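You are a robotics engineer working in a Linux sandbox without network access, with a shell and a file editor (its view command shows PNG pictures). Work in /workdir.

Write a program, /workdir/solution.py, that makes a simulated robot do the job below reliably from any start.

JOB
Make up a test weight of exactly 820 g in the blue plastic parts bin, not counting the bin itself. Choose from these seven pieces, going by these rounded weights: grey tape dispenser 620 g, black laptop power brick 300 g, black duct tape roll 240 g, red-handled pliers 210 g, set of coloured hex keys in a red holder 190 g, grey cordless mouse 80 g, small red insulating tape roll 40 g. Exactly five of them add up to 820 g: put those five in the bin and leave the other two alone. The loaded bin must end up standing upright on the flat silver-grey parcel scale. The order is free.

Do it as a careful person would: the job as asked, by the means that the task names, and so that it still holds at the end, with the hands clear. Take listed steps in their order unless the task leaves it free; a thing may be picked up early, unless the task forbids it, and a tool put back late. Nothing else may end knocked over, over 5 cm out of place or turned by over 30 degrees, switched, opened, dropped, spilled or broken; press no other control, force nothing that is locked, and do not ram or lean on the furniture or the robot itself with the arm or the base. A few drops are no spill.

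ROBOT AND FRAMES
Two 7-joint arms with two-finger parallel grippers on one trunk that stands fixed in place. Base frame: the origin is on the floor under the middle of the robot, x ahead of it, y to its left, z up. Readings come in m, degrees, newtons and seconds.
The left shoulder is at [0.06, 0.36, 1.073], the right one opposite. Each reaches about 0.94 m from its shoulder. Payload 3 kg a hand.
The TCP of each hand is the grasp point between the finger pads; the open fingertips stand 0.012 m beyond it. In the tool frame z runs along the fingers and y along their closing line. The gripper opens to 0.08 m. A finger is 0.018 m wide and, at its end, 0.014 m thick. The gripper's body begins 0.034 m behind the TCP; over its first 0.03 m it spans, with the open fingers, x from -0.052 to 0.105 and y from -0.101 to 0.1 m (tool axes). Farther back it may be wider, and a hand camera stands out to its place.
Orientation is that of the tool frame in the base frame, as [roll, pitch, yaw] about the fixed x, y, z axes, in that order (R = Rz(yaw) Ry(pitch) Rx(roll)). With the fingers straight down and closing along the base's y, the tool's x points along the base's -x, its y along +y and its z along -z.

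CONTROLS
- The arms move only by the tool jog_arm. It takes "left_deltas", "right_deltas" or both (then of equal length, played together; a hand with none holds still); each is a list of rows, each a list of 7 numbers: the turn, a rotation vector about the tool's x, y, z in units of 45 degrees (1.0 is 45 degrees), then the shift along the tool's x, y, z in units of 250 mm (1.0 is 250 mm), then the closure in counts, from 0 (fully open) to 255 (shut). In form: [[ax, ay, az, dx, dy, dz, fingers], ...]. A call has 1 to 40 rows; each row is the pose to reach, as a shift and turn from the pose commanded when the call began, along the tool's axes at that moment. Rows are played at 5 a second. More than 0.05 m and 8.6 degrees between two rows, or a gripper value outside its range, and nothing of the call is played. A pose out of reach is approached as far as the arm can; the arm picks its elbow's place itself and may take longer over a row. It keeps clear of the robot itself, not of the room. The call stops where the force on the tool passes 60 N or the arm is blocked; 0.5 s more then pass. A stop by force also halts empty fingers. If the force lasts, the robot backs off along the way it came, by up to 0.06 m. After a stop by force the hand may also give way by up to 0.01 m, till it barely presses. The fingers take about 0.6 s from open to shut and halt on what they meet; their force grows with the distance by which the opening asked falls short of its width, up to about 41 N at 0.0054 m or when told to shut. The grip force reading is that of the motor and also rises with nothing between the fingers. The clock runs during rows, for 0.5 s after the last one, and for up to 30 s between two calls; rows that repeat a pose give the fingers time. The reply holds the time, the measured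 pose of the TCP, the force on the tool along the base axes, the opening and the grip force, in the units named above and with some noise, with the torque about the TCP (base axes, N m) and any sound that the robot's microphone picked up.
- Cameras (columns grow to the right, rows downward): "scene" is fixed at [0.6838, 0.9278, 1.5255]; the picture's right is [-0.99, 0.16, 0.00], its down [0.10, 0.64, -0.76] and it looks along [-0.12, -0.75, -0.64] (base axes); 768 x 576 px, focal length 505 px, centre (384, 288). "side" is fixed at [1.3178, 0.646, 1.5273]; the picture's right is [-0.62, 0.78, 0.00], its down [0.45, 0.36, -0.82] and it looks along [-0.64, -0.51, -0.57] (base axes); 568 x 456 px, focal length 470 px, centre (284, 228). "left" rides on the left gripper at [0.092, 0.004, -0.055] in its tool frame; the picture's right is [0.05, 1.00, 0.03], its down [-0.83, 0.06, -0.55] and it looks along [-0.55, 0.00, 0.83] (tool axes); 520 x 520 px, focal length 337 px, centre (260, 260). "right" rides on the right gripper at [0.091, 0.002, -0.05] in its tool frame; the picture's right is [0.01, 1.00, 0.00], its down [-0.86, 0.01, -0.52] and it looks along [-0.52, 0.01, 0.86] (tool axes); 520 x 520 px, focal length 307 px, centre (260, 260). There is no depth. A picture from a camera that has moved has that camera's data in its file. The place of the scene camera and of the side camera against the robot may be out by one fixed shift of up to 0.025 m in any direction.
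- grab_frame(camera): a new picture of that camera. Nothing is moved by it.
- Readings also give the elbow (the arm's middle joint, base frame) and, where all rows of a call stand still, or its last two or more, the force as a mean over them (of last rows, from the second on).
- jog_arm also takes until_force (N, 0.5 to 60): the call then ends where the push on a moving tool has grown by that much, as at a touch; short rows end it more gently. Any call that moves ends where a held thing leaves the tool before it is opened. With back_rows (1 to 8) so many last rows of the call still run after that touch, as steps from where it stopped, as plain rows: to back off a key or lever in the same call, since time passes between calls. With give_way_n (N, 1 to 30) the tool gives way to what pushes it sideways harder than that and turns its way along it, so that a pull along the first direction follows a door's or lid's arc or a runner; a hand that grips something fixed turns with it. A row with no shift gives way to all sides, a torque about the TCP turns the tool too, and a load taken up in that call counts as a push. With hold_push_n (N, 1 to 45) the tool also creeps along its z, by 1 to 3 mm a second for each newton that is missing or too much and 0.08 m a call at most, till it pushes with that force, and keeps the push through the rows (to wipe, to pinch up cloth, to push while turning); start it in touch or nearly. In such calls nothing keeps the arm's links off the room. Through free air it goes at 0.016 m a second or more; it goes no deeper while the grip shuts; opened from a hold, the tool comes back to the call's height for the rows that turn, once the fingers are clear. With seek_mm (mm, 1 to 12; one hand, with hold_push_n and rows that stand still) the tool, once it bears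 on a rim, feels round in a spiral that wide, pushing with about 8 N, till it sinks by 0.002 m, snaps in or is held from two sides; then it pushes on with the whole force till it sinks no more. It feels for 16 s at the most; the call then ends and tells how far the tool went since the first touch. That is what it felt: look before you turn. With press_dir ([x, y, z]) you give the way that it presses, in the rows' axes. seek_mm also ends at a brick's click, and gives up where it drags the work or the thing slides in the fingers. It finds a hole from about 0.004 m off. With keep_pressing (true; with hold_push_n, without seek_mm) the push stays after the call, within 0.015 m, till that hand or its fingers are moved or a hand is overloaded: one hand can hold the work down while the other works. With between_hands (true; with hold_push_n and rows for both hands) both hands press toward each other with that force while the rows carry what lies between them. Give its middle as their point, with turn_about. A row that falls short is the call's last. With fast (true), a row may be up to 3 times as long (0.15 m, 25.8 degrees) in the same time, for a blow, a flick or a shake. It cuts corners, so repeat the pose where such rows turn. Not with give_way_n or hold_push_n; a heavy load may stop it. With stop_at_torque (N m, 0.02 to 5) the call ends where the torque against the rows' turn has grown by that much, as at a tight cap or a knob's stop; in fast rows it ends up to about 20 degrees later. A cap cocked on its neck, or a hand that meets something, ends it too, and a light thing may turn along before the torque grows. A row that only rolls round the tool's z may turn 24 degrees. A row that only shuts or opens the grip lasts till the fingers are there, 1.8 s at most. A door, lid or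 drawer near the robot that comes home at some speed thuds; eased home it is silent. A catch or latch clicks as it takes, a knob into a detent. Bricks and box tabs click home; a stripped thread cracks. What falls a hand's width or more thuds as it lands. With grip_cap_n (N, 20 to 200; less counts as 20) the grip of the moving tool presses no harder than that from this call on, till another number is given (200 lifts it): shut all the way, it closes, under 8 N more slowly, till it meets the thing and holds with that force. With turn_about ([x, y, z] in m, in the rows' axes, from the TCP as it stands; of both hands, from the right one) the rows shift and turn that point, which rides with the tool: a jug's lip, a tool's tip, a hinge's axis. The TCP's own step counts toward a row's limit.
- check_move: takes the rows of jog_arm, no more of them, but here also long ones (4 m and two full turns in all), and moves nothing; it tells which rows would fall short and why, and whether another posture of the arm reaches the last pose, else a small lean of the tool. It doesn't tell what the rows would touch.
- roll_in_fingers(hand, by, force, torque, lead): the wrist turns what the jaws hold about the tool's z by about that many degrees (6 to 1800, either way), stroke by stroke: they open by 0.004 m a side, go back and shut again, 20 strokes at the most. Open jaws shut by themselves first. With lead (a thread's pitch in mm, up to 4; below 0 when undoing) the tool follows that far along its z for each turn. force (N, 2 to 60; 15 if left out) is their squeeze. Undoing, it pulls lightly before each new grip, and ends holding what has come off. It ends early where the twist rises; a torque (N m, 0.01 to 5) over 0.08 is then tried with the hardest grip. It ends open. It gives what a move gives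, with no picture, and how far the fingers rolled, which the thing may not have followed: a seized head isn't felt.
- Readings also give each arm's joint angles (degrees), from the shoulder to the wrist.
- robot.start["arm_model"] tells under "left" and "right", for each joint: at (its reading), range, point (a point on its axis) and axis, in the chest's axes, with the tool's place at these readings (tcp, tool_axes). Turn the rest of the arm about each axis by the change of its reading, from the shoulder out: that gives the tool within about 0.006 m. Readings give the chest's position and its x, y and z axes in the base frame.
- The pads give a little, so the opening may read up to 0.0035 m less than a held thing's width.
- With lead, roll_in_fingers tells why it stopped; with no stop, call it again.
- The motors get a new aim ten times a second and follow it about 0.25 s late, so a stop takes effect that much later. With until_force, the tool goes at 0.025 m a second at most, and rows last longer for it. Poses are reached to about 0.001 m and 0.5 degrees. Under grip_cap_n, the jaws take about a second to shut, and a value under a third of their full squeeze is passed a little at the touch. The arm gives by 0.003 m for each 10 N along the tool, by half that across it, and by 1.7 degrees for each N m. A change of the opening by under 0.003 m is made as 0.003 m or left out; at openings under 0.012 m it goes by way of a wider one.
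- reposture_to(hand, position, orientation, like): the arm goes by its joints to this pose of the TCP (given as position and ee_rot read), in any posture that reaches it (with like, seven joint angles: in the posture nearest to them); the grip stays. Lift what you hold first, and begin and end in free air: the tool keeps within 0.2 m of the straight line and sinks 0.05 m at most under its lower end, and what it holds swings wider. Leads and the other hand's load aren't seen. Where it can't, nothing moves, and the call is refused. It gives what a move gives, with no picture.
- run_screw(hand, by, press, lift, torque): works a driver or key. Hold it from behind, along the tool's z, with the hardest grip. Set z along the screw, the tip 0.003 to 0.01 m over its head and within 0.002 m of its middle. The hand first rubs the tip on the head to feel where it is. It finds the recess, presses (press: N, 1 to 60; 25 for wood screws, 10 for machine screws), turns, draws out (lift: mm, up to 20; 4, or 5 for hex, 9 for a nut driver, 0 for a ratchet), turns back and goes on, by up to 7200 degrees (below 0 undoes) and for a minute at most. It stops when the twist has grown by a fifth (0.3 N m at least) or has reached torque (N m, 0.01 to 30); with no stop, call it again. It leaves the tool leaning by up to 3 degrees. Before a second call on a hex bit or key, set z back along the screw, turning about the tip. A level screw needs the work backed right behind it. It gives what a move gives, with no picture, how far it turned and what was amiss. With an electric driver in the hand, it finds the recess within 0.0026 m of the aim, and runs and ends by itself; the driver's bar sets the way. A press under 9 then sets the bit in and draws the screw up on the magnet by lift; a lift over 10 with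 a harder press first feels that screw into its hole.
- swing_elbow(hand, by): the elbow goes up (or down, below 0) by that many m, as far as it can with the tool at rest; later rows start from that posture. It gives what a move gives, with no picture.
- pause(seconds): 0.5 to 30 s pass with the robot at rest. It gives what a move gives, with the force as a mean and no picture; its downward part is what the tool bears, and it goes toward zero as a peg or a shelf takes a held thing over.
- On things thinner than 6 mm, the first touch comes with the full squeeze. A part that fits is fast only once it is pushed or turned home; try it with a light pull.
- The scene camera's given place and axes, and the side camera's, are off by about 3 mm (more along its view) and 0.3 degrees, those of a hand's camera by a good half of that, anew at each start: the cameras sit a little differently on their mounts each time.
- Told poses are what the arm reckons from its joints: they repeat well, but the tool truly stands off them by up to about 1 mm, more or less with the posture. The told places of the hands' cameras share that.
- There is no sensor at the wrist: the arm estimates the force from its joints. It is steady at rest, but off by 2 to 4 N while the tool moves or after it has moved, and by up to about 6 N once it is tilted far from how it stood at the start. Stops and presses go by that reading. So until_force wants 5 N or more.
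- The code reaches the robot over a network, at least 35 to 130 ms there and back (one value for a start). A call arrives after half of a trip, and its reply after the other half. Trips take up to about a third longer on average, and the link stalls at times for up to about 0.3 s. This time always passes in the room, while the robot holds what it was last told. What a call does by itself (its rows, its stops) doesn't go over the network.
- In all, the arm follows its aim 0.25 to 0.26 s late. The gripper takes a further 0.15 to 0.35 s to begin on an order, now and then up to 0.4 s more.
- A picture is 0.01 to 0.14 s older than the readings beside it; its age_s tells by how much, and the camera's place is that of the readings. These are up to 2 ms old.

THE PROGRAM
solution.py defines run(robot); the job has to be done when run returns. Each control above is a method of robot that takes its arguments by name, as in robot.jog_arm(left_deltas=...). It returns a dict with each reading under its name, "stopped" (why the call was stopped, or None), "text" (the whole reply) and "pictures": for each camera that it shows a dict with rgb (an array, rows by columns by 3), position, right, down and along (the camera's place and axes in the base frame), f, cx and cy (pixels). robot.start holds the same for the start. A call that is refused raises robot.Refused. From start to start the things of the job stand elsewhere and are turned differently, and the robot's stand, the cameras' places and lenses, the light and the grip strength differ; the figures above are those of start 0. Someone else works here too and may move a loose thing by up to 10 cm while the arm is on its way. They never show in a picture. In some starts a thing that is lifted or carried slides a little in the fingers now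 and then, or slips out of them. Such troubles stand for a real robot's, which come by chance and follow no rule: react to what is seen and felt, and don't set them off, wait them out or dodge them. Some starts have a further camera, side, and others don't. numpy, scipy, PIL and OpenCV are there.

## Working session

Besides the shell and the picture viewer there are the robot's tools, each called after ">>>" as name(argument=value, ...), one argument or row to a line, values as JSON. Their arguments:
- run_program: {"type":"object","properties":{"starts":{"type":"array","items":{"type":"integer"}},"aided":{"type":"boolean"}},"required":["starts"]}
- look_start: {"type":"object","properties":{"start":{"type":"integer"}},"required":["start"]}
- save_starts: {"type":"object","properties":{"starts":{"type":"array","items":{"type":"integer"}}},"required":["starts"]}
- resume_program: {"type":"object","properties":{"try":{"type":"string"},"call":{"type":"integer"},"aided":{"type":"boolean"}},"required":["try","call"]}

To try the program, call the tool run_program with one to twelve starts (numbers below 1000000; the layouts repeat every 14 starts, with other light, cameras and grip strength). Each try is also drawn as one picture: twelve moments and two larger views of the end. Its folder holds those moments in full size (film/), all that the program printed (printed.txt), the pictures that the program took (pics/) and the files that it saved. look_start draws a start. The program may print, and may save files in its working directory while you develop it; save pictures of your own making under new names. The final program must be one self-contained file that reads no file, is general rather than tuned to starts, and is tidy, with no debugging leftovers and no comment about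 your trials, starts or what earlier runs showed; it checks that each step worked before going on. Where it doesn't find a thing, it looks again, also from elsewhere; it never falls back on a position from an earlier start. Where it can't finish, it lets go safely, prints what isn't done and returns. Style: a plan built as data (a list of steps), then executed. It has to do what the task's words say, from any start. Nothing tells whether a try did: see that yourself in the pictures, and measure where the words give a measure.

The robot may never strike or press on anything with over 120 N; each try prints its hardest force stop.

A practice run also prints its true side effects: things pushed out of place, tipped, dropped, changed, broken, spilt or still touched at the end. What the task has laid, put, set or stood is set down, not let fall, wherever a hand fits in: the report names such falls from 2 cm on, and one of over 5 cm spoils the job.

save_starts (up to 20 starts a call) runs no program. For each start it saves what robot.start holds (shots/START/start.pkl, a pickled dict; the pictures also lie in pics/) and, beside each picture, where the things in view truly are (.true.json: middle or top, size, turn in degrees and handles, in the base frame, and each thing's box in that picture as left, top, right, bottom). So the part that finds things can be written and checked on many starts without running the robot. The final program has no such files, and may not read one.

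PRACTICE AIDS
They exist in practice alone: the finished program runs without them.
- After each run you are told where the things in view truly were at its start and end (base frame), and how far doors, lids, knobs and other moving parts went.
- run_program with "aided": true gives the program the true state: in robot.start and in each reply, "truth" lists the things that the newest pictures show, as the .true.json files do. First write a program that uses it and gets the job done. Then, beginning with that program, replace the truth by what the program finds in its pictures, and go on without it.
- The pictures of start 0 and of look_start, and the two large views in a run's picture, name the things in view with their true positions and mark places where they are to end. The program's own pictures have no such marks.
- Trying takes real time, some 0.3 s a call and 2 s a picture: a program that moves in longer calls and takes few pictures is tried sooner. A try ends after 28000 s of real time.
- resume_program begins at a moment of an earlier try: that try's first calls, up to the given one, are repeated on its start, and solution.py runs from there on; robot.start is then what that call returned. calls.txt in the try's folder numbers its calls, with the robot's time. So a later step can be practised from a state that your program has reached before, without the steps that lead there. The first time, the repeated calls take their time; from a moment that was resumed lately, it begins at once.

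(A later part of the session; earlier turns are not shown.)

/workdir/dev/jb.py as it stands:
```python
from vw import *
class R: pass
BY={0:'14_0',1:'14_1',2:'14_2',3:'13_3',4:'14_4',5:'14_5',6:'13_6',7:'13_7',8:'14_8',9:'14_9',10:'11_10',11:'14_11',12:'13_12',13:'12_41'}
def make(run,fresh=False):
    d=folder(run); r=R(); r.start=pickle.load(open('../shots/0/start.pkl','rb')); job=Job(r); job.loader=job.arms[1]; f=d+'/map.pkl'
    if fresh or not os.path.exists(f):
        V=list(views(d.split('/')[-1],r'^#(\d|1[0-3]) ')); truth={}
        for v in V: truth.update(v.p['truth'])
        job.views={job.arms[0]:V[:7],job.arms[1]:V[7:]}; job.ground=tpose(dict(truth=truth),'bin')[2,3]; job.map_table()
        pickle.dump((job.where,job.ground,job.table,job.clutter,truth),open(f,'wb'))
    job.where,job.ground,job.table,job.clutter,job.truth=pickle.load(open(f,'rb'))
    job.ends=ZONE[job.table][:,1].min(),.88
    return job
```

```bash
cd /workdir/dev && sed -n 420,690p main.py
```

```text
def stencil(shape, colour, yaw):
    """A filter that answers to the parts of one colour as they look from above."""
    half = int(max(norm(points[:, :2], axis=1).max() for _, points in shape) / CELL) + 5
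    mask = np.zeros((2 * half + 1, 2 * half + 1), np.uint8)
    for own, points in shape:
        fill(mask, apply(pose(yaw=yaw), points)[:, 1::-1] / CELL + half, int(own == colour))
    around = cv2.dilate(mask, np.ones((5, 5))) - mask
    return np.float32(mask / mask.sum() - around / around.sum())


def quality(name, frame, views):
    """How well the views bear out a thing's pose: 1 or more is convincing."""
    marks, pixels = np.array([view.agreement(SHAPES[name], frame) for view in views]).T
    return marks @ pixels / (pixels.sum() + 50) / CONVINCING[name]


def refine(name, frame, views, rounds=5, propped=False):
    """Slides and turns a thing to where it fits the views best.  If it may be propped up, it also rises and tips."""
    base = pose(*frame[:3, 3], heading(frame))

    def moved(x, y, yaw, z, roll, pitch):
        return base @ pose(x, y, z, yaw, roll, pitch) @ inv(base) @ frame

    def score(change):
        size = 1 + np.clip(change[6], -.05, .05)
        return sum(view.score(SHAPES[name], moved(*change[:6]) * [size, size, 1, 1]) for view in views)

    turn = 0 if name == "tape" else .25 / abs(corners(name)[:, :2]).max()
    steps = (.004, .003, turn, .008 * propped, 6 * propped, 6 * propped, .03)
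    start = max((y * np.eye(7)[1] for y in (0, -.004, .004, -.008, .008)), key=score)
    return moved(*(start + climb(lambda change: score(start + change), steps, rounds))[:6])


def search(name, views, ground, allowed):
    """Rough poses of a thing at the likeliest few places among the allowed cells."""
    shape = SHAPES[name]
    height = ground + .8 * shape[0][1][:, 2].max()
    maps = {colour: from_above(views, colour, height) for colour in {colour for colour, _ in shape if colour}}
    yaws = np.arange(0, 360, 10)
    scores = np.array([sum(cv2.filter2D(found, -1, stencil(shape, colour, yaw)) for colour, found in maps.items())
                       for yaw in yaws])
    scores[:, ~allowed] = -9
    fits = []
    for _ in range(4 if len(views) > 1 else 2):
        k, i, j = np.unravel_index(scores.argmax(), scores.shape)
        scores[:, norm(ZONE - ZONE[i, j], axis=-1) < .05] = -9
        ways = [refine(name, pose(*ZONE[i, j], ground, yaws[k] + turn), views, 3) for turn in (0, 180)]
        fits.append(max(ways, key=lambda frame: sum(view.score(shape, frame) for view in views)))
    return fits


def facing(scale, views):
    """The scale's frame, turned so that the end with the display and the button is at -y."""
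    strip = box(np.arange(-.07, .07, .002), np.linspace(-.103, -.069, 18), [PLATE]).reshape(-1, 18, 3)
    off = strip - BUTTON
    spots = [norm(off[..., :2], axis=-1) < .009, (abs(strip[..., 0]) < .027) & (abs(off[..., 1]) < .012)]

    def marked(frame):
        marks = [0.0]
        for view in views:
            points = apply(frame, strip)
            if view.sample(view.open * (view.shows("blue") < .9), points).mean() > .97:
                light = view.sample(view.light, points)
                odd = abs(light - np.linspace(light[:, 0], light[:, -1], 18, axis=1))
                marks.append(min(odd[spot].mean() for spot in spots))
        return np.median(marks)
    return max((scale, scale @ pose(yaw=180)), key=marked)


def clutter_map(views, ground, table, known):
    """Heights of whatever else stands on the table: the space through which the views see no bare wood."""
    layers = []
    for view in views:
        free, counts = view.shows("wood"), np.zeros_like(view.open)
        ahead = table & ((level(ground) - view.eye) @ view.axes[2] > .1)
        fill(counts, view.project(level(ground)[ahead]), 1)
        free = cv2.erode(free, np.ones((3, 3)))
        for name, frame in known.items():
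            fill(counts if name == "bin" else free, view.project(apply(frame, envelope(name))), int(name != "bin"))
        layers.append(np.dstack([free * view.open, (1 - free) * counts * view.open]))
    heights = np.zeros(table.shape, np.float32)
    footing = np.zeros(table.shape, bool)
    for height in np.arange(.005, .15, .005):
        free, taken = np.moveaxis(sum(view.sample(layer, level(ground + height))
                                      for view, layer in zip(views, layers)), -1, 0)
        solid = table & (taken > 1.9) & (taken > 3.5 * free)
        if height < .1:
            footing |= solid
        heights[solid & footing] = height
    tall = ndimage.binary_opening(heights > .125)
    heights[ndimage.binary_dilation(tall, iterations=2)] = TALLEST
    return heights


class Space:
    """Tells how far points are from everything that stands on the table."""
    FINE, RISE, LAYERS = CELL / 2, .005, 56

    def __init__(self, ground, clutter, known):
        self.origin = np.array([*(ZONE[0, 0] - self.FINE / 2), ground])
        heights = np.kron(clutter, np.ones((2, 2), np.float32))
        for name, frame in known.items():
            for _, part in SHAPES[name]:
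                points = apply(frame, part) - self.origin
                patch = np.zeros_like(heights)
                fill(patch, points[:, 1::-1] / self.FINE, points[:, 2].max())
                heights = np.maximum(heights, patch)
        self.millimetres = np.empty((self.LAYERS, *heights.shape), np.int8)
        room = 1.0
        for layer in range(self.LAYERS):
            solid = np.uint8(heights > layer * self.RISE)
            outside, inside = (cv2.distanceTransform(mask, cv2.DIST_L2, 3) for mask in (1 - solid, solid))
            sideways = self.FINE * (outside - inside)
            room = np.minimum(sideways, np.maximum(room, -self.RISE / 2) + self.RISE)
            self.millimetres[layer] = np.rint(1000 * np.clip(room, -.12, .12))

    def clearance(self, points):
        cells = np.rint((points - self.origin) / [self.FINE, self.FINE, self.RISE])[:, [2, 0, 1]]
        cells = np.clip(cells, 0, np.array(self.millimetres.shape) - 1).astype(int)
        return float(self.millimetres[tuple(cells.T)].min()) / 1000

    def risk(self, points, margin):
        """0 where the points keep the margin, 1 where they touch something, more where they run into it."""
        return max(0.0, 1 - self.clearance(points) / margin) ** 2


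# ------------------------------------------------------------------ moving

class Arm:
    """One arm, with its gripper and its camera."""
    REACH = .703    # from the shoulder to the end of the forearm
    TWIST = 148     # degrees that the hand may turn either way
    CROSSING = .16  # how far the hand may go over to the other arm's side
    OPEN = .08
    TOUCH = 9       # newtons that count as a touch

    def __init__(self, robot, side):
        self.robot, self.side = robot, side
        self.sign = 1 if side == "left" else -1
        self.shoulder = np.array([.06, .36 * self.sign, 1.073])
        self.rest = pose(.43, .43 * self.sign, 1.15) @ DOWN
        self.read(robot.start)
        self.opening = self.gap
        self.palette, self.offset = None, np.zeros(3)

    def read(self, reply):
        self.at = pose(*reply[self.side + "_position"])
        self.at[:3, :3] = Rotation.from_euler("xyz", reply[self.side + "_ee_rot"], degrees=True).as_matrix()
        self.gap = reply[self.side + "_finger_gap"]
        self.joints = reply[self.side + "_joint angles"]

    def wrist(self, tool):
        """Where the forearm ends."""
        axis = tool[:3, 2]
        joint = tool[:3, 3] - .207 * axis
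        out = joint - self.shoulder
        out -= (out @ axis) * axis
        return joint - .088 * out / norm(out)

    def stretch(self, tool):
        return norm(self.wrist(tool) - self.shoulder)

    def easy_heading(self, tool):
        """The heading of the hand at which its last joint is in the middle of its range."""
        x, y, _ = tool[:3, 3] - self.shoulder
        return np.degrees(np.arctan2(y, x)) - 45 * self.sign

    def twist(self, tool):
        return wrap(heading(tool @ DOWN) - self.easy_heading(tool))

    def strain(self, tool):
        """Near 0 for a comfortable pose, 10 or more for one out of reach."""
        stretch, twist = self.stretch(tool), abs(self.twist(tool))
        beyond = max(stretch - self.REACH, (twist - self.TWIST) / 300, -self.sign * tool[1, 3] - self.CROSSING)
        return (.1 * ramp(stretch, self.REACH - .03, self.REACH) + .1 * (twist / self.TWIST) ** 4
                + (10 + 100 * beyond if beyond > 0 else 0))

    def bulk(self, tool):
        """Points on the hand and under the forearm."""
        forearm = np.linspace(self.wrist(tool), self.shoulder + [0, 0, .15], 30)[:12] - [0, 0, .06]
        return np.vstack([apply(tool, HAND), forearm, forearm + [0, .04, .02], forearm + [0, -.04, .02]])

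    def drawn_in(self, tool):
        """The pose, moved towards the shoulder as far as it takes to be in reach."""
        way = (self.shoulder - tool[:3, 3]) * [1, 1, 0]
        for _ in range(40):
            if self.stretch(tool) <= self.REACH:
                break
            tool = pose(*.003 * way / norm(way)) @ tool
        return tool

    def route(self, start, end, step):
        """Poses along a straight line, turning the way that the last joint allows."""
        yaws = [self.easy_heading(tool) + self.twist(tool) for tool in (start, end)]
        leans = [Rotation.from_matrix((tool @ DOWN @ pose(yaw=-yaw))[:3, :3]).as_rotvec()
                 for tool, yaw in zip((start, end), yaws)]
        turn = np.hypot(yaws[1] - yaws[0], np.degrees(norm(leans[1] - leans[0])))
        count = int(max(norm((end - start)[:3, 3]) / step, turn / 6.5)) + 1
        poses = []
        for row in np.linspace([*start[:3, 3], yaws[0], *leans[0]], [*end[:3, 3], yaws[1], *leans[1]], count + 1)[1:]:
            tool = pose(*row[:4]) @ DOWN
            tool[:3, :3] = cv2.Rodrigues(row[4:])[0] @ tool[:3, :3]
            poses.append(tool)
        return poses

    def path(self, goals, step):
        return [tool for pair in zip((self.at, *goals), goals) for tool in self.route(*pair, step)]

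    def play(self, poses, **options):
        """Sends poses to the arm, and tells why it stopped if it did."""
        closure = int(np.clip(round(255 * (1 - self.opening / self.OPEN)), 0, 255))
        for first in range(0, len(poses), 39):
            rows = [[*(Rotation.from_matrix(delta[:3, :3]).as_rotvec(degrees=True) / 45).tolist(),
                     *(delta[:3, 3] / .25).tolist(), closure] for delta in inv(self.at) @ poses[first:first + 39]]
            reply = self.robot.jog_arm(**{self.side + "_deltas": rows + rows[-1:]}, **options)
            self.read(reply)
            if "left the tool" in (reply["stopped"] or ""):
                raise Slip("it slipped out of the fingers")
            if reply["stopped"]:
                return reply["stopped"]
        return None

    def move(self, *goals, step=.035):
        """Goes through poses in free air."""
        stopped = self.play(self.path(goals, step))
        if not stopped and apart(self.at, goals[-1]) > .002:
            stopped = self.play([self.at] * 2) or self.play(self.path(goals[-1:], .005))
        if stopped or apart(self.at, goals[-1]) > .009:
            raise Trouble(f"the {self.side} arm stopped short ({stopped or 'out of reach'})")

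    def feel(self, *goals):
        """Goes slowly through poses till it is held up twice in one place, and tells how far above the last it ended."""
        poses, touch = self.path(goals, .005), pose()
        while self.play(poses, until_force=self.TOUCH) and apart(self.at, touch) > .003:
            touch = self.at
            ahead = poses[np.argmin([apart(tool, touch) for tool in poses]):]
            poses = self.path(ahead, .005)
        return self.at[2, 3] - goals[-1][2, 3]

    def wipe(self, goal):
        """Goes to a pose while pressing down lightly."""
        self.play(self.path([goal], .006), hold_push_n=8, press_dir=(-self.at[2, :3]).tolist())

    def tuck_elbow(self):
        """Swings the elbow back up if it has wandered sideways, where there may be a wall."""
        if abs(self.joints[2]) > 20:
            self.read(self.robot.swing_elbow(hand=self.side, by=.3))

    def rise(self, height):
        self.move(self.drawn_in(up(self.at, height)), step=.012)

    def set_opening(self, opening):
        self.opening = min(opening, self.OPEN)
        self.play([self.at])

    def look(self):
        view = View(self.robot.grab_frame(camera=self.side)["pictures"][self.side], self.at, self.gap)
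        view.eye += self.at[:3, :3] @ self.offset
        if self.palette:
            view.classify(*self.palette)
        return view
```

```bash
cd /workdir/dev && sed -n 1,330p job.py
```

```text
# ----------------------------------------------------------------- working

# Poses from which each hand surveys the table, as (x, y, z, yaw, roll, pitch).
SURVEY = {
    "left": [(.52, .12, 1.2, 0, 0, 5), (.52, .38, 1.2, 0, 0, 5), (.52, .64, 1.2, 0, 0, 5), (.67, .71, 1.18, -80, 0, 0),
             (.77, .56, 1.18, -150, 0, 15), (.79, .34, 1.18, -165, 0, 15), (.75, .12, 1.18, -180, 0, 15)],
    "right": [(.54, -.44, 1.2, -10, 0, 0), (.52, -.24, 1.2, 0, 0, 5), (.52, -.05, 1.2, 0, 0, 5), (.66, -.05, 1.18, 90, 0, 0),
              (.75, -.12, 1.18, 180, 0, 15), (.79, -.38, 1.18, 165, 0, 15), (.72, -.42, 1.18, 90, 0, 10)],
}
LENS = np.array([.089, 0, -.052])  # the hand camera, and the ray on which the fingers hide least, in the tool frame
GAZE = np.array([-.47, 0, .883])
FINGERTIP = .0122                  # how far the fingers reach beyond the TCP
INSIDE = np.dstack([*np.mgrid[-.066:.067:.002, -.108:.109:.002], np.full((67, 109), .04)])  # a 2 mm grid in the bin

# grip: the tool's pose in the thing's frame; opening: 0 if the thing is to be dragged, not lifted;
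# goal: where it is to be left, if not in the bin.
Grasp = namedtuple("Grasp", "cost name arm grip width opening goal")
Fit = namedtuple("Fit", "quality name frame")


def cheapest(options):
    return min(options, key=lambda option: option[0])


def mirrored(frame, side, axis):
    """A pose mirrored, if side is -1, across one of the axes in which it is given."""
    flip = np.ones(4)
    flip[axis] = side
    return np.diag(flip) @ frame @ np.diag([1, side, 1, 1])


def same_way(frame, before):
    return min((frame, frame @ pose(yaw=180)), key=lambda turned: apart(turned, before))


def clearly_better(fit, others):
    return max([fit, *others], key=lambda other: other.quality + .1 * (other is fit))


def over(name, frame, other, margin):
    """Whether a pose lies over a thing, give or take a margin."""
    return (abs(apply(inv(frame), other[:3, 3])) < corners(name).max(0) + margin)[:2].all()


def around(frame, radius):
    return norm(ZONE - frame[:2, 3], axis=-1) < radius


def footprint(name, frame, part):
    """The cells under the middle part of a thing."""
    cells = np.zeros(ZONE.shape[:2], np.uint8)
    fill(cells, (apply(frame, part * corners(name))[:, 1::-1] - ZONE[0, 0, ::-1]) / CELL, 1)
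    return cells > 0


class Job:
    """What the robot knows about the table, and the steps that it can take there."""

    def __init__(self, robot):
        self.arms = [Arm(robot, "left"), Arm(robot, "right")]
        self.loader = None  # the arm beside the scale
        self.side = 1       # over which long wall of the bin its camera hangs
        self.ground = self.table = self.clutter = None
        self.ends = None    # of the table along y; there may be walls beyond them
        self.views, self.surveyed, self.where, self.spaces = {}, {}, {}, {}
        self.loaded = []
        self.contents = None  # how the inside of the bin looked with these pieces in it
        self.left_at_bin = {}  # things that left the hand in or close to the bin
        self.bin_checked = False  # from close by, since the last survey
        self.failures = []  # poses of the hand from which nothing came
        self.letdowns = {name: [] for name in TITLES}  # places where a thing was looked or reached for in vain
        self.dropped = set()
        self.held = self.grasp = None
        self.tilt = 0       # of what is held

    # -- keeping track

    def note(self, name, frame):
        self.where = {other: place for other, place in self.where.items() if kind(other) != kind(name)} | {name: frame}
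        self.spaces = {without: space for without, space in self.spaces.items() if without == name}

    def as_it_lies(self, name):
        return next(other for other in self.where if kind(other) == kind(name))

    def space(self, without=None):
        if without not in self.spaces:
            known = {name: frame for name, frame in self.where.items() if name != without}
            self.spaces[without] = Space(self.ground, self.clutter, known)
        return self.spaces[without]

    def cost(self, arm, tool, opening, without=None):
        """How awkward a pose of the hand is: well under 1 if it is in reach and clear of everything."""
        strain, space = arm.strain(tool), self.space(without)
        if strain >= 10:
            return 10 * strain
        fingers, bulk = apply(tool, finger_points(opening)), arm.bulk(tool)
        overhang = max(self.ends[0] - bulk[:, 1].min(), bulk[:, 1].max() - self.ends[1])
        depth = self.ground - min(fingers[:, 2].min(), bulk[:, 2].min() - .006)
        return (strain + space.risk(fingers, .008) + space.risk(bulk, .025) + (max(0, overhang - .045) / .02) ** 2
                + max(0, depth) / .002 + sum(apart(tool, other) < .012 for other in self.failures))

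    def vacant(self, name):
        """The cells on and about the table in which no other known thing lies."""
        cells = ndimage.distance_transform_edt(~self.table) * CELL < (.04 if name in PIECES else .16)
        for other, frame in self.where.items():
            if kind(other) not in (kind(name), "scale") and (name, other) != ("scale", "bin") and other not in self.loaded:
                cells &= ~footprint(other, frame, .8)
        if name in PIECES and kind(name) not in self.dropped | set(self.left_at_bin):
            cells &= ~footprint("scale", self.where["scale"], 1)
        return cells

    def slot(self, name):
        return self.where["bin"] @ mirrored(PIECES[name].slot, self.side, 0)

    # -- getting about

    def travel(self, arm, goal):
        """Takes the hand to a pose, over whatever is in the way.  What it holds is raised no sooner than need be."""
        for other in self.arms:
            if other is not arm and goal is not arm.rest and apart(other.at, other.rest) > .01:
                self.travel(other, other.rest)
        tips = finger_points(max(arm.gap, arm.opening))
        carrying = self.held and arm is self.grasp.arm
        if carrying:
            tips = np.vstack([tips, apply(inv(self.grasp.grip), underside(self.held))])
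        lowest = arm.at[2, 3] if carrying else max(arm.at[2, 3], goal[2, 3])

        def at_height(tool, height):
            return arm.drawn_in(up(tool, height - tool[2, 3]))

        def room(tool):
            points = np.vstack([apply(tool, tips), arm.bulk(tool)])
            return 1 if self.clutter is None else self.space(self.held).clearance(points)

        margin, way = .07 if self.held == "bin" else .035, [arm.at] + arm.route(arm.at, goal, .03)
        heights = [next((height for height in lowest + np.arange(0, .4, .01) if room(at_height(tool, height)) > margin),
                        lowest + .4) for tool in way]
        heights = np.maximum.accumulate(ndimage.maximum_filter1d(heights, 3 if carrying else 99))
        way = [at_height(tool, height) for tool, height in zip(way, heights)]
        if not carrying:
            arm.tuck_elbow()
        if carrying or room(goal) < .012:
            arm.move(*way)
            arm.feel(arm.drawn_in(goal))
        else:
            arm.move(*way, arm.drawn_in(goal))

    # -- looking

    def tour(self, arm):
        """Pictures from all round an arm's half of the table."""
        views = []
        for place in SURVEY[arm.side]:
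            self.travel(arm, pose(*place) @ DOWN)
            if arm.opening < arm.OPEN - .002:
                arm.set_opening(arm.OPEN)
            views.append(arm.look())
        return views

    def laid_flat(self, name, frame):
        """A pose brought down level on the table, or on the scale if it is over that."""
        on_scale = name != "scale" and "scale" in self.where and over("scale", self.where["scale"], frame, 0)
        return pose(*frame[:2, 3], self.ground + PLATE * on_scale, heading(frame))

    def locate(self, name, views, before, radius):
        """The best fit of a thing, on any of its faces, within a radius of where it was before, if that is known."""
        if name != "bin":
            views = [view.hiding("bin", self.where["bin"]) for view in views]

        def rate(face, frame):
            doubts = sum(norm((frame - place)[:2, 3]) < .05 for place in self.letdowns[kind(name)]) * (len(views) > 1)
            if kind(name) not in self.dropped:
                doubts += (face != name) / 2 + (before is not None and norm((frame - before)[:2, 3]) > .16)
            return Fit(quality(face, frame, views) - .25 * doubts, face, frame)

        def fit(face, frame):
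            return rate(face, refine(face, frame, views))

        allowed, best = self.vacant(name), Fit(-np.inf, name, before)
        if before is not None:
            allowed &= around(before, min(radius, .14) if name == "scale" else radius)
            best = fit(name, before)
            if best.quality > 1.25 and apart(best.frame, before) < .012:
                return best
        found = [max((rate(face, self.laid_flat(name, frame)) for frame in search(face, views, self.ground, allowed)),
                     key=lambda rough: rough.quality) for face in SHAPES if kind(face) == kind(name)]
        best = clearly_better(best, [fit(face, frame) for _, face, frame in found])
        if name == "scale" and before is None:
            return best._replace(frame=facing(best.frame, views))
        return best if before is None or kind(name) in ("bin", "pliers") else best._replace(frame=same_way(best.frame, before))

    def prop_up(self, name, views):
        """Checks whether a thing that has fallen rests partly on something beside it."""
        frame = self.where[name]
        if self.space(name).clearance(apply(frame, underside(name))) < .012:
            if name != "bin":
                views = [view.hiding("bin", self.where["bin"]) for view in views]
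            ways = [refine(kind(name), frame @ pose(z=lift, yaw=turn), views, propped=True)
                    for lift in (.005, .022) for turn in (0, 180)]
            flat = Fit(quality(name, frame, views), name, frame)
            fit = clearly_better(flat, [Fit(quality(kind(name), way, views), kind(name), way) for way in ways if way[2, 2] > .85])
            self.surveyed[kind(name)] = fit
            self.note(fit.name, fit.frame)
            DBG("propped", fit.name, fit.frame, fit.quality, np.degrees(np.arccos(min(1, fit.frame[2, 2]))))

    def map_table(self):
        """Finds the things in the pictures of the last tours, and what else is in the way."""
        views = sum(self.views.values(), [])
        self.table = table_top(views, self.ground)
        self.ends = ZONE[self.table][:, 1].min(), ZONE[self.table][:, 1].max()
        names = [self.as_it_lies(name) if self.where else name for name in TITLES]
        before = {name: self.laid_flat(name, frame) for name, frame in self.where.items()}
        self.where = {name: self.where[name] for name in self.loaded}
        for name in names:
            if name not in self.loaded:
                fit = self.surveyed[kind(name)] = self.locate(name, views, before.get(name), 2)
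                self.note(fit.name, fit.frame)
                DBG("survey", fit.name, fit.frame, fit.quality)
        for name in self.dropped - set(map(kind, self.loaded)):
            self.prop_up(self.as_it_lies(name), views)
        self.clutter, self.spaces = clutter_map(views, self.ground, self.table, self.where), {}

    def look_at(self, arm, target, yaw, distance):
        """A picture of a point from as straight above as the arm manages."""
        options = []
        for turn, pitch, more in itertools.product(range(-180, 180, 30), (28, 15, 0, -15), (0, .06, .12, .18)):
            tool = pose(*target, yaw + turn, pitch=pitch) @ DOWN @ pose(*-(LENS + (distance + more) * GAZE))
            options.append((self.cost(arm, up(tool, -.02), arm.OPEN) + 10 * (arm.strain(tool) >= 10)
                            + abs(turn) / 500 + (28 - pitch) / 200 + 2 * more, tool))
        self.travel(arm, cheapest(options)[1])
        if arm.opening < arm.OPEN:
            arm.set_opening(arm.OPEN)
        return arm.look()

    def inspect(self, arm, name, yaw):
        """Measures where a thing is from close by, and looks about from higher up if it has gone."""
        distance = near = .34 if name == "scale" else .23
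        for _ in range(5):
            name = self.as_it_lies(name)
            before = self.where[name]
            view = self.look_at(arm, up(before, corners(name)[:, 2].max())[:3, 3], yaw, distance)
            fit = self.locate(name, [view], before, .65 * distance)
            DBG("inspect", fit.name, fit.frame, fit.quality)
            earlier = self.surveyed[kind(name)]
            confirmed = apart(fit.frame, earlier.frame) < .012 and earlier.quality > .8
            if fit.quality > (.7 if confirmed else 1 if distance == near else .8):
                self.note(fit.name, fit.frame)
                if distance == near and apart(fit.frame, before) < .025:
                    return view
                distance = near
            elif distance == near:
                distance = .44
            else:
                break
        self.letdowns[kind(name)].append(self.surveyed[kind(name)].frame)
        raise Trouble(f"the {title(name)} cannot be made out")

    # -- picking up and setting down

    def approach(self, name, choose):
        """Brings a hand over a thing, ready for the grasp that choose gives for it where it now lies."""
        for _ in range(5):
            name = self.as_it_lies(name)
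            grasp, before = choose(name), self.where[name]
            self.inspect(grasp.arm, name, heading(before @ grasp.grip @ DOWN))
            frame = self.where.get(name)
            if frame is None or apart(frame, before) > .015:
                continue
            DBG("grasp", name, None, grasp.cost, grasp.arm.side, (grasp.grip @ DOWN)[:3, 3], Rotation.from_matrix((grasp.grip @ DOWN)[:3, :3]).as_euler("ZXY", degrees=True), grasp.opening, None if grasp.goal is None else (grasp.goal[:2, 3], round(heading(grasp.goal))))
            if grasp.cost >= 100:
                raise Trouble(f"the {title(name)} cannot be reached")
            grasp.arm.opening = grasp.opening
            self.travel(grasp.arm, up(frame @ grasp.grip, .06))
            views = [grasp.arm.look()]
            now = refine(name, frame, views)
            there, nearby = quality(name, frame, views), quality(name, now, views)
            DBG("hover", name, now, apart(now, frame), there, nearby)
            moved = apart(now, frame) > (.025 if name == "bin" else .013) and nearby > there + .1
            if max(there, nearby) > .7 and not moved:
                return grasp
            self.failures.append(frame @ grasp.grip)
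        self.letdowns[kind(name)].append(self.surveyed[kind(name)].frame)
        raise Trouble(f"the {title(name)} cannot be found in the same place twice")

    def pick(self, grasp):
        name, arm, tool = grasp.name, grasp.arm, self.where[grasp.name] @ grasp.grip
        self.failures.append(tool)
        if arm.feel(tool) > .003:
            raise Trouble(f"the hand met something on its way down to the {title(name)}")
        arm.set_opening(0)
        DBG(arm.look())
        if not .6 * grasp.width < arm.gap + .001 < grasp.opening - .003:
            arm.set_opening(grasp.opening)
            self.letdowns[kind(name)].append(self.where[name])
            raise Trouble(f"the fingers missed the {title(name)}")
        self.failures.pop()
        self.held, self.grasp, self.tilt = name, grasp._replace(width=arm.gap), 0
        self.left_at_bin.pop(kind(name), None)

    def drag(self, grasp):
        name, arm, tool = grasp.name, grasp.arm, self.where[grasp.name] @ grasp.grip
        self.failures.append(tool)
        if arm.feel(up(tool, -.015)) < .035:
            arm.wipe(pose(*(grasp.goal - self.where[name])[:2, 3]) @ arm.at)
            self.note(name, grasp.goal)
        arm.rise(.04)

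    def slipped(self):
        return self.grasp.arm.gap < .6 * self.grasp.width

    def lift(self, tilt=0):
        """Raises what is held, after tilting it up about its far end."""
        frame, arm, grip = self.where[self.held], self.grasp.arm, self.grasp.grip
        self.tilt = tilt
        if tilt:
            arm.move(*(frame @ tilted(angle) @ grip for angle in np.linspace(0, tilt, 12)))
        arm.rise(.03)
        DBG(arm.look())

    def deliver(self, goal, height, lean=0):
        """Carries what is held to a height over a pose and lowers it there.  Tells how far above it came to a halt."""
        arm = self.grasp.arm
        way = [goal @ tilted(angle) @ self.grasp.grip for angle in range(self.tilt, lean - 1, -1)]
        self.travel(arm, up(way[0], height))
        DBG(arm.look())
        short = arm.feel(way[0])
        if self.tilt > lean and short < .03:
            short = arm.feel(*(up(tool, short + .004) for tool in way), way[-1])
```

```bash
cd /workdir/dev && sed -n 330,640p job.py; cat harness.py
```

```text
            short = arm.feel(*(up(tool, short + .004) for tool in way), way[-1])
        return short

    def set_down(self, goal):
        """Carries what is held to a pose, lowers it till it stands and lets go."""
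        name, arm = self.held, self.grasp.arm
        short = self.deliver(up(goal, .004), .035)
        arm.feel(*arm.route(arm.at, up(arm.at, -.04), .002))
        if self.slipped() or short > (.045 if name == "bin" else .03):
            raise Trouble(f"the {title(name)} did not come down freely")
        self.let_go(goal, .012)

    def put_in(self):
        """Carries what is held over the bin, lowers it into its slot, lets go and looks that it is there."""
        name, piece, grip = self.held, PIECES[self.held], self.grasp.grip
        lean, tilt = piece.tilts
        turn = cheapest((apart(pose(yaw=turn) @ grip, mirrored(hold, self.side, 1) @ DOWN), turn)
                        for turn in piece.turns for hold in piece.holds)[1]
        self.lift(tilt)
        short = self.deliver(self.slot(name) @ pose(yaw=turn), .165 - piece.slot[2, 3], lean)
        DBG("short", name, None, short)
        if self.slipped() or short > .03:
            raise Trouble(f"the {title(name)} did not go down into the bin")
        self.let_go(self.slot(name) @ tilted(lean), .006)
        if not self.seen_in_bin(name):
            raise Trouble(f"the {title(name)} cannot be seen in the bin")

    def let_go(self, frame, play):
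        name, arm, self.held = self.held, self.grasp.arm, None
        self.note(name, frame)
        if over("bin", self.where["bin"], frame, .07):
            self.left_at_bin[kind(name)] = name
        arm.set_opening(arm.gap + play)
        arm.rise(.045)

    def recover(self):
        """Leaves both hands empty after trouble: what is still held goes back to where it came from."""
        if not self.held:
            return
        arm, origin = self.grasp.arm, self.where.pop(self.held, None)
        arm.set_opening(0)
        if not self.slipped() and origin is not None:
            arm.rise(.03)
            self.set_down(origin)
            return
        if not self.slipped():
            arm.feel(up(arm.at, self.ground - arm.at[2, 3]))
        self.dropped.add(kind(self.held))
        self.let_go(self.laid_flat(self.held, arm.at @ inv(self.grasp.grip)), .012)

    # -- choosing grasps

    def entry_cost(self, name, slot, grip):
        """How awkward it is to lower a piece into its slot with a grip."""
        piece = PIECES[name]
        return max(self.cost(self.loader, slot @ tilted(angle) @ grip, piece.width, "bin") for angle in set(piece.tilts))

    def loading_cost(self, frame, side):
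        """How awkward it is to fill a bin that stands at a pose."""
        return sum(min(self.entry_cost(name, frame @ mirrored(PIECES[name].slot, side, 0), mirrored(hold, side, 1) @ DOWN)
                       for hold in PIECES[name].holds) for name in LOADING_ORDER)

    def bin_grasp(self, name):
        """A pinch on a long wall, to stand the bin across the scale and clear of its button."""
        options, opening = [], .05
        for turn, skew, shift in itertools.product((90, -90), (0, -8, 8, 16, 24), (0, .012, -.012, .024, -.024)):
            goal = self.where["scale"] @ pose(0, .014 - min(skew, 0) / 1000, PLATE, turn + skew) @ pose(0, shift)
            base = (min(self.loading_cost(goal, side) for side in (1, -1)) + abs(skew) / 200 + 5 * abs(shift)
                    + self.space(name).risk(apply(up(goal, .03), underside(name)), .02))
            for wall, yaw, pitch in itertools.product((.0735, -.0735), (90, -90), (0, 12, -12)):
                grip = pose(wall, 0, .105 if pitch else .097, yaw, pitch=pitch) @ DOWN
                tools = self.where[name] @ grip, goal @ grip
                swing = abs(self.loader.twist(tools[0]) - self.loader.twist(tools[1]))
                cost = base + sum(self.cost(self.loader, tool, opening, name) for tool in tools) + swing / 1000 + abs(pitch) / 30
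                options.append(Grasp(cost, name, self.loader, grip, .003, opening, goal))
        return cheapest(options)

    def loading_grips(self, name):
        """The grips with which a piece can be put in its slot, each with its cost."""
        piece, grips = PIECES[name], []
        for hold in piece.holds:
            grip = mirrored(hold, self.side, 1) @ DOWN
            cost = max(self.loader.strain(self.slot(name) @ tilted(angle) @ grip) for angle in piece.tilts)
            grips += [(cost, pose(yaw=turn) @ grip) for turn in piece.turns]
        least = cheapest(grips)[0]
        return [(cost - least, grip) for cost, grip in grips if cost < least + 1]

    def loading_grasp(self, name, frame):
        """The grasp with which a piece that lies at a pose goes straight into the bin."""
        piece = PIECES[name]
        opening = piece.width + .016
        return cheapest(Grasp(cost + max(self.cost(self.loader, frame @ tilted(angle) @ grip, opening, name)
                                         for angle in {0, piece.tilts[1]}),
                              name, self.loader, grip, piece.width, opening, None)
                        for cost, grip in self.loading_grips(name))

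    def free_spots(self, name):
        """Poses on the bare table from which a piece can go into the bin, each with its cost."""
        inland = ndimage.distance_transform_edt(self.table)[::8, ::8] * CELL > .11
        spots = []
        for place in ZONE[::8, ::8][inland & (norm(ZONE[::8, ::8] - [.62, 0], axis=-1) < .22)]:
            for yaw in range(0, max(PIECES[name].turns[1:2] or [360]), 30):
                frame = pose(*place, self.ground, yaw)
                crowding = self.space(name).risk(apply(frame, underside(name)), .05)
                if crowding < .9:
                    spots.append((crowding + 2 * self.loading_grasp(name, frame).cost, frame))
        if not spots:
            raise Trouble("there is no free place on the table")
        return sorted(spots, key=lambda spot: spot[0])

    def pinches(self, name):
        """The best ways of picking a piece up where it lies.  Far out, the hand has to lean or grip askew."""
        piece, styles, grasps = PIECES[name], [], []
        for (x, yaw, width), skew, pitch, play in itertools.product(
                piece.pinches, (0, 12, -12, 24, -24), (0, 14, -14, 22, -22, 28, -28, 38, 48), (.016, .008)):
            opening = (width + .018 * abs(np.sin(np.radians(skew)))) / np.cos(np.radians(skew)) + play
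            bias = abs(skew) / 60 + abs(pitch) / 200 + 5 * abs(x) + 10 * (.016 - play)
            if opening < Arm.OPEN + .001:
                styles += [(bias, x, yaw + turn + skew, pitch, width, opening) for turn in {*piece.turns, 180}]
        least, height = np.inf, corners(name)[:, 2].max()
        for bias, x, yaw, pitch, width, opening in sorted(styles):
            if bias > least + .3:
                break
            grip = pose(x, yaw=yaw, pitch=pitch) @ DOWN
            fingers = apply(grip, finger_points(opening))
            grip = up(grip, max(max(.003, height - .038) - fingers[:, 2].min(),
                                self.ground + .003 - apply(self.where[name], fingers)[:, 2].min()))
            for arm in self.arms:
                cost = bias + self.cost(arm, self.where[name] @ grip, opening, name)
                grasps.append(Grasp(cost, name, arm, grip, width, opening, None))
                least = min(least, cost)
        return sorted(grasps, key=lambda grasp: grasp.cost)[:25]

    def dragging(self, name, target):
        """The best way to slide a piece 8 cm towards a target, with the closed fingers pressed on its top."""
        frame, options = self.where[name], []
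        top = apply(frame, np.array([.03 * (kind(name) == "pliers"), 0, corners(name)[:, 2].max()]))
        for bearing in np.radians(range(0, 360, 30)):
            shifts = [pose(far * np.cos(bearing), far * np.sin(bearing)) for far in (.02, .04, .06, .08)]
            goal = self.laid_flat(name, shifts[-1] @ frame)
            base = (2 + 8 * (norm((goal - target)[:2, 3]) - norm((frame - target)[:2, 3]))
                    + max(self.space(name).risk(apply(shift @ frame, underside(name)), .01) for shift in shifts))
            for arm, yaw, pitch in itertools.product(self.arms, range(0, 360, 20), (0, 20, -20, 35, -30, 48)):
                tool = pose(*top, yaw, pitch=pitch) @ DOWN @ pose(.009 * np.sign(pitch), 0, -FINGERTIP)
                cost = base + abs(pitch) / 200 + max(self.cost(arm, at, 0, name) for at in (tool, shifts[-1] @ tool))
                options.append(Grasp(cost, name, arm, inv(frame) @ tool, 0, 0, goal))
        return cheapest(options)

    def piece_grasp(self, name):
        """The grasp for the bin if the piece lies well for it, else one that takes it to a better place."""
        frame = self.where[name]
        best = self.loading_grasp(name, frame)
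        if best.opening > Arm.OPEN or frame[2, 2] < .999 or abs(frame[2, 3] - self.ground) > .004:
            best = best._replace(cost=np.inf)
        if best.cost < .35:
            return best
        spots = self.free_spots(name)
        for pinch, (cost, goal) in itertools.product(self.pinches(name), spots):
            cost += .3 + pinch.cost
            for turn in PIECES[name].turns:
                if cost < best.cost:
                    end = goal @ pose(yaw=turn)
                    more = self.cost(pinch.arm, end @ pinch.grip, pinch.width + .012, name)
                    best = cheapest([best, pinch._replace(cost=cost + more, goal=end)])
        return best if best.cost < 1.3 else cheapest([best, self.dragging(name, spots[0][1])])

    # -- checking the bin

    def check_bin(self):
        """Makes sure that the bin stands on the scale and off the button, and tells how its inside looks."""
        view = self.inspect(self.loader, "bin", heading(self.slot("brick")))
        self.bin_checked = self.bin_on_scale()
        if not self.bin_checked:
            raise Trouble("the bin does not stand well on the scale")
        layers = {colour: view.shows(colour) for colour in view.maps} | {"light": cv2.GaussianBlur(view.light, (0, 0), 2)}
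        return {key: view.sample(layer, apply(self.where["bin"], INSIDE)) for key, layer in layers.items()}

    def bin_on_scale(self):
        scale, frame = self.where["scale"], self.where["bin"]
        return norm((frame - scale)[:2, 3]) < .04 and abs(apply(inv(frame) @ scale, BUTTON)[0]) > .085

    def seen_in_bin(self, name):
        """Counts a piece as loaded if a patch of its colour has appeared in the bin."""
        colour, area = PIECES[name].patch
        before, now = self.contents, self.check_bin()
        lighter = now["light"] - before["light"]
        fresh = (now[colour] > .5) & ((before[colour] < .5) | (lighter > np.median(lighter) + .35))
        DBG("loaded", name, self.slot(name), ndimage.binary_opening(fresh).sum() * .04 / area)
        if ndimage.binary_opening(fresh).sum() * .04 > area / 2:
            self.loaded.append(name)
            self.note(name, self.slot(name) @ tilted(PIECES[name].tilts[0]))
            self.contents = now
        return name in self.loaded

    # -- the steps of the plan

    def survey(self):
        self.bin_checked = False
        self.views.clear()
        self.views = {arm: self.tour(arm) for arm in self.arms}
        if self.ground is None:
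            for arm, views in self.views.items():
                arm.palette = palette(views)
                for view in views:
                    view.classify(*arm.palette)
            self.ground = table_height(sum(self.views.values(), []))
        self.map_table()
        self.loader = min(self.arms, key=lambda arm: norm(self.where["scale"][:3, 3] - arm.shoulder))

    def feel_table(self):
        """Touches the table for its exact height, and trims the cameras by that."""
        inland = ndimage.distance_transform_edt(self.table & (abs(ZONE[..., 1]) < .7))[::6, ::6] * CELL > .07
        tools = [pose(*place, self.ground + FINGERTIP, yaw) @ DOWN for place in ZONE[::6, ::6][inland] for yaw in (0, 90, -90)]
        _, arm, tool = cheapest((self.cost(arm, tool, .03) + self.space().risk(arm.bulk(tool), .06) + abs(tool[1, 3]) / 4
                                 + self.space().risk(apply(tool, finger_points(.03)), .06), arm, tool)
                                for arm in self.arms for tool in tools if arm.strain(tool) < 1)
        arm.opening = .02
        self.travel(arm, up(tool, .06))
        short = arm.feel(up(tool, .01), *arm.route(up(tool, .01), up(tool, -.015), .002))
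        ground = arm.at[2, 3] - FINGERTIP
        arm.rise(.08)
        if not .003 < short < .025:
            raise Trouble("the hand did not meet the table where it was seen")
        self.ground, self.where = ground, {}
        for arm, views in self.views.items():
            change = camera_offset(views, self.ground)
            arm.offset += change
            for view in views:
                view.eye += view.tool[:3, :3] @ change
        self.map_table()

    def move_bin(self):
        if not self.bin_on_scale():
            self.inspect(self.loader, "scale", heading(self.where["scale"]) + 90)
            self.pick(self.approach("bin", self.bin_grasp))
            self.lift()
            self.set_down(self.grasp.goal)
            self.survey()
        if not self.loaded:
            self.side = min((1, -1), key=lambda side: self.loading_cost(self.where["bin"], side))
        contents = self.check_bin()
        self.contents = self.contents or contents

    def load(self, name):
        if not self.bin_checked:
            self.move_bin()
        if name in self.left_at_bin and self.seen_in_bin(self.left_at_bin[name]):
            return
        for _ in range(5):
            grasp = self.approach(name, self.piece_grasp)
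            if grasp.goal is None:
                self.pick(grasp)
                self.put_in()
                return
            if grasp.opening:
                self.pick(grasp)
                self.lift()
                self.set_down(grasp.goal)
            else:
                self.drag(grasp)
        raise Trouble(f"the {title(name)} cannot be brought to a good place")

    def clear_hands(self):
        for arm in self.arms:
            self.travel(arm, arm.rest)


# vital: the steps that follow make no sense without this one.
Step = namedtuple("Step", "text action arguments vital")
PLAN = [
    Step("look over the table", Job.survey, (), True),
    Step("feel the height of the table", Job.feel_table, (), True),
    Step("stand the bin on the scale", Job.move_bin, (), True),
    *(Step(f"put the {title(name)} in the bin", Job.load, (name,), False) for name in LOADING_ORDER),
]
FINISH = Step("take the hands away", Job.clear_hands, (), False)
PATIENCE = 12  # a slip uses up one of these, other trouble two


def carry_out(job, step, errors):
    """Tries a step till it works.  After trouble the hands are emptied and the table is looked over anew."""
    setbacks = 0
    while setbacks < PATIENCE:
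        try:
            job.recover()
            if setbacks and step.action not in (Job.survey, Job.clear_hands):
                job.survey()
            step.action(job, *step.arguments)
            return True
        except errors as trouble:
            print(f"Trying to {step.text}: {trouble}.")
            setbacks += 1 if isinstance(trouble, Slip) else 2
    return False


def run(robot):
    job, errors, done = Job(robot), (Trouble, robot.Refused), []
    for step in PLAN:
        if carry_out(job, step, errors):
            done.append(step)
        elif step.vital:
            break
    if carry_out(job, FINISH, errors):
        done.append(FINISH)
    left = [step.text for step in PLAN + [FINISH] if step not in done]
    print("Not done: " + "; ".join(left) + "." if left else "The bin stands on the scale with the five pieces in it.")

# ---- dev harness
import re, resource, pickle as _pk, sys as _sys, time as _time
LOG=open('log.txt','w',buffering=1); PICS=[]; TRUTH={}
NAMES=dict(bin='parts bin',scale='parcel scale',brick='laptop power brick',keys='hex key set',pliers='pliers',mouse='cordless mouse',tape='insulating tape')
NAMES.update({n:NAMES[kind(n)] for n in SHAPES}); DROP=0.0
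def true(n):
    t=TRUTH[NAMES[n]]; return pose(*t['centre'][:2],t['centre'][2]-t['size'][2]/2,t['yaw']+dict(bin=180,mouse=90).get(n,0))@pose(0,.008*(n=='pliers'))
def _stack():
    f=_sys._getframe(2); out=[]; name=''
    while f:
        if 'self' in f.f_locals and type(f.f_locals['self']).__name__=='Job':
            out.append(f.f_code.co_name); name=name or f.f_locals.get('name') or f.f_locals['self'].held or ''
        f=f.f_back
    return '<'.join(out[:3])+' '+str(name),name
class _Spy:
    def __init__(s,r): s.rng=np.random.default_rng(int(r.start['left_position'][0]*1e4)); s.drops={}; s.r=r; s.start=r.start; s.last=r.start; s.n=0; s.note(r.start)
    def note(s,r):
        for t in r.get('truth',[]): TRUTH[t['name']]=t
    def __getattr__(s,k):
        f=getattr(s.r,k)
        if k=='Refused': return f
        def call(**kw):
            tag,name=_stack(); key=next(iter(kw))
            if k=='jog_arm' and tag.startswith('travel<deliver') and 'until_force' not in kw and kw[key][0][6]==255 and len(kw[key])>6 and s.drops.get(kind(name),0)<2 and s.rng.random()<DROP:
                s.drops[kind(name)]=s.drops.get(kind(name),0)+1; n=int(s.rng.integers(2,len(kw[key])-2)); R=kw[key]; c=key.split('_')[0]
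                o=int(max(0,255*(1-(s.last[c+'_finger_gap']+.004)/.08))); w=s.rng.choice([-1,0,0,0,1])*.18*(name!='bin')
                f(**{key:R[:n]}); f(**{key:[[w*min(i,4),0,0,0,0,0,o] for i in range(1,8)]}); r=f(**{key:[[-w*i,0,0,0,0,0,255] for i in range(1,5)]}); r['stopped']='forced drop): the held thing left the tool'; s.n+=2
            else: r=f(**kw)
            s.note(r); s.n+=1; A=lambda v,m=1:np.round(np.array(v)*m,1).tolist()
            if k=='grab_frame':
                c=kw['camera']; T=pose(*s.last[c+'_position']); T[:3,:3]=Rotation.from_euler('xyz',s.last[c+'_ee_rot'],degrees=True).as_matrix()
                p=dict(r['pictures'][c]); p.update(tag=tag,cam=c,tool=T,gap=s.last[c+'_finger_gap'],truth=dict(TRUTH),call=s.n); p['jpg']=cv2.imencode('.png',p.pop('rgb'))[1]; PICS.append(p)
                x=''
                if name in NAMES and NAMES[name] in TRUTH:
                    t=TRUTH[NAMES[name]]; x=f"true in tool {A((inv(T@DOWN)@[*t['centre'],1])[:3],1000)} yaw {wrap(heading(true(name))-heading(T@DOWN)):.0f} tilt {t['tilt']} at {t['centre']} {t['yaw']}"+('' if any(q['name']==t['name'] for q in r['truth']) else ' STALE')
                print(f'{s.n:3d}   pic#{len(PICS)-1} {c[0]} {tag}',x,file=LOG)
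            else:
                s.last=r; c='left' if 'left_deltas' in kw or kw.get('hand')=='left' else 'right'
                print(f"{s.n:3d} t{r['t']:.0f} {c[0]} {tag}",A(r[c+'_position'],1000),'F',r[c+'_wrist_force'],'gap',r[c+'_finger_gap'],r[c+'_grasp_force'],'E%d'%(1000*abs(r[c+'_elbow'][1])),'J',[round(a) for a in r[c+'_joint angles']],k*(k!='jog_arm'),*re.findall('hardest press.*',r['text']),'STOP '+str(r['stopped'])[:40] if r['stopped'] else '',*[(q,r[q]) for q in r if 'reach' in q or 'sound' in q or 'heard' in q],file=LOG)
            return r
        return call
_run=run; _print=print
def print(*a,**k):
    _print(*a,**k)
    if 'file' not in k: _print('>>>',*a,file=LOG)
def run(robot):
    try: _run(_Spy(robot))
    finally:
        _pk.dump(PICS,open('pics.pkl','wb')); print('RSS',resource.getrusage(0).ru_maxrss//1000,'cpu',_time.process_time(),file=LOG)
def DBG(what,name=None,frame=None,*more):
    if name is None: return
    np.set_printoptions(precision=3,suppress=True,linewidth=250); x=''
    if frame is not None:
        x=f'at {frame[:3,3]} {heading(frame):.0f}'
        if NAMES.get(name) in TRUTH:
            t=TRUTH[NAMES[name]]; x+=f' err {np.round((frame-true(name))[:3,3]*1000,1)} {wrap(heading(frame)-heading(true(name))):.0f}'
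            if what=='loaded': x+=f" in bin {np.round((inv(true('bin'))@[*t['centre'],1])[:3]*1000)} tilt {t['tilt']}"
    print('  ##',what,name,x,*[round(float(m),3) if isinstance(m,(float,np.floating)) else m for m in more],file=LOG)
```

```bash
cd /workdir && grep -h "propped" runs/02*/log.txt | cut -c1-200; grep -l propped runs/*/log.txt; cat dev/lg.sh; cat dev/x9.py | head -60
```

```text
  ## propped keys at [0.795 0.436 0.772] 160 err [0.5 0.7 0.6] 180 1.407 0.0
  ## propped mouse at [0.71  0.156 0.783] 4 err [-2.9  1.2  0.4] 2 1.402 14.93
  ## propped mouse at [0.75  0.154 0.773] 97 err [-5.8  3.6  1.3] 179 1.423 20.833
  ## propped mouse at [0.735 0.153 0.773] 93 err [-4.5  3.1  1.3] -179 1.387 21.803
  ## propped mouse at [0.721 0.152 0.772] 84 err [-1.3  3.1  0.3] 179 1.266 0.0
runs/022_start101/log.txt
runs/022_start102/log.txt
runs/022_start103/log.txt
#!/bin/bash
# lg.sh run start regex
grep -E "$3" /workdir/runs/$(printf %03d $1)_start$2/log.txt | grep -v tour | sed -E 's/<(deliver|look_at|inspect|set_down|pick|move_bin|load|approach)//g; s/np.float64//g; s/ +/ /g' | cut -c1-${4:-170}
from jb import *
import time
NAMES.update({n:NAMES[kind(n)] for n in SHAPES})
def resurvey(run,call):
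    L=open(folder(run)+'/log.txt').read().split('\n'); ids=[]
    for l in L:
        m=re.match(r'\s*(\d+)\s+pic#(\d+) . tour',l)
        if m and int(m[1])>call and len(ids)<14: ids.append(m[2])
    return list(views(folder(run).split('/')[-1],r'^#(%s) '%'|'.join(ids)))
if __name__=='__main__':
  ims=[];lab=[]
  for run,call,name in [('16_0',192,'brick'),('16_13',151,'brick'),('16_8',113,'brick'),('16_6',99,'bin'),('16_1',571,'pliers'),('16_9',420,'tape'),('16_13',459,'mouse'),('15_5',125,'keys'),('16_9',115,'brick'),('16_0',57,'bin'),('16_9',695,'pliers'),('16_0',480,'mouse'),('16_1',242,'keys'),('15_4',237,'tape')]:
    job=make(run); V=resurvey(run,call); truth={}
    for v in V: truth.update(v.p['truth'])
    job.note('bin',tpose(dict(truth=truth),'bin')); t=truth[NAMES[name]]; o=[]
    job.where={n:job.where[n] for n in list(TITLES)[:list(TITLES).index(name)]+['scale']}
    for job.dropped in({name},):
        t0=time.time(); f=job.locate(name,V,pose(t['centre'][0]+.03,t['centre'][1]-.03,job.ground,10),2); T=f.frame; hh=corners(f.name)[:,2].max()/2
        o.append('%s q%.2f err %s tilt %.0f %.0fs'%(f.name,f.quality,np.round(1000*(apply(T,np.array([0,0,hh]))-t['centre'])),np.degrees(np.arccos(min(1,T[2,2]))),time.time()-t0))
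    print(run,round(t['centre'][2]-job.ground,3),'true tilt',t['tilt'],*o,sep=' | ')
    v=min(V,key=lambda v:norm(v.project(T[:3,3])-[260,200])+300*norm(v.eye-T[:3,3])); ims.append(crop(draw(bgr(v),v,SHAPES[f.name],T),v,T,110 if name=='bin' else 70,1.3 if name=='bin' else 2.04)[:284,:284]); lab.append(run)
  mont(ims,'/workdir/view/a.jpg',5,1,lab)
```

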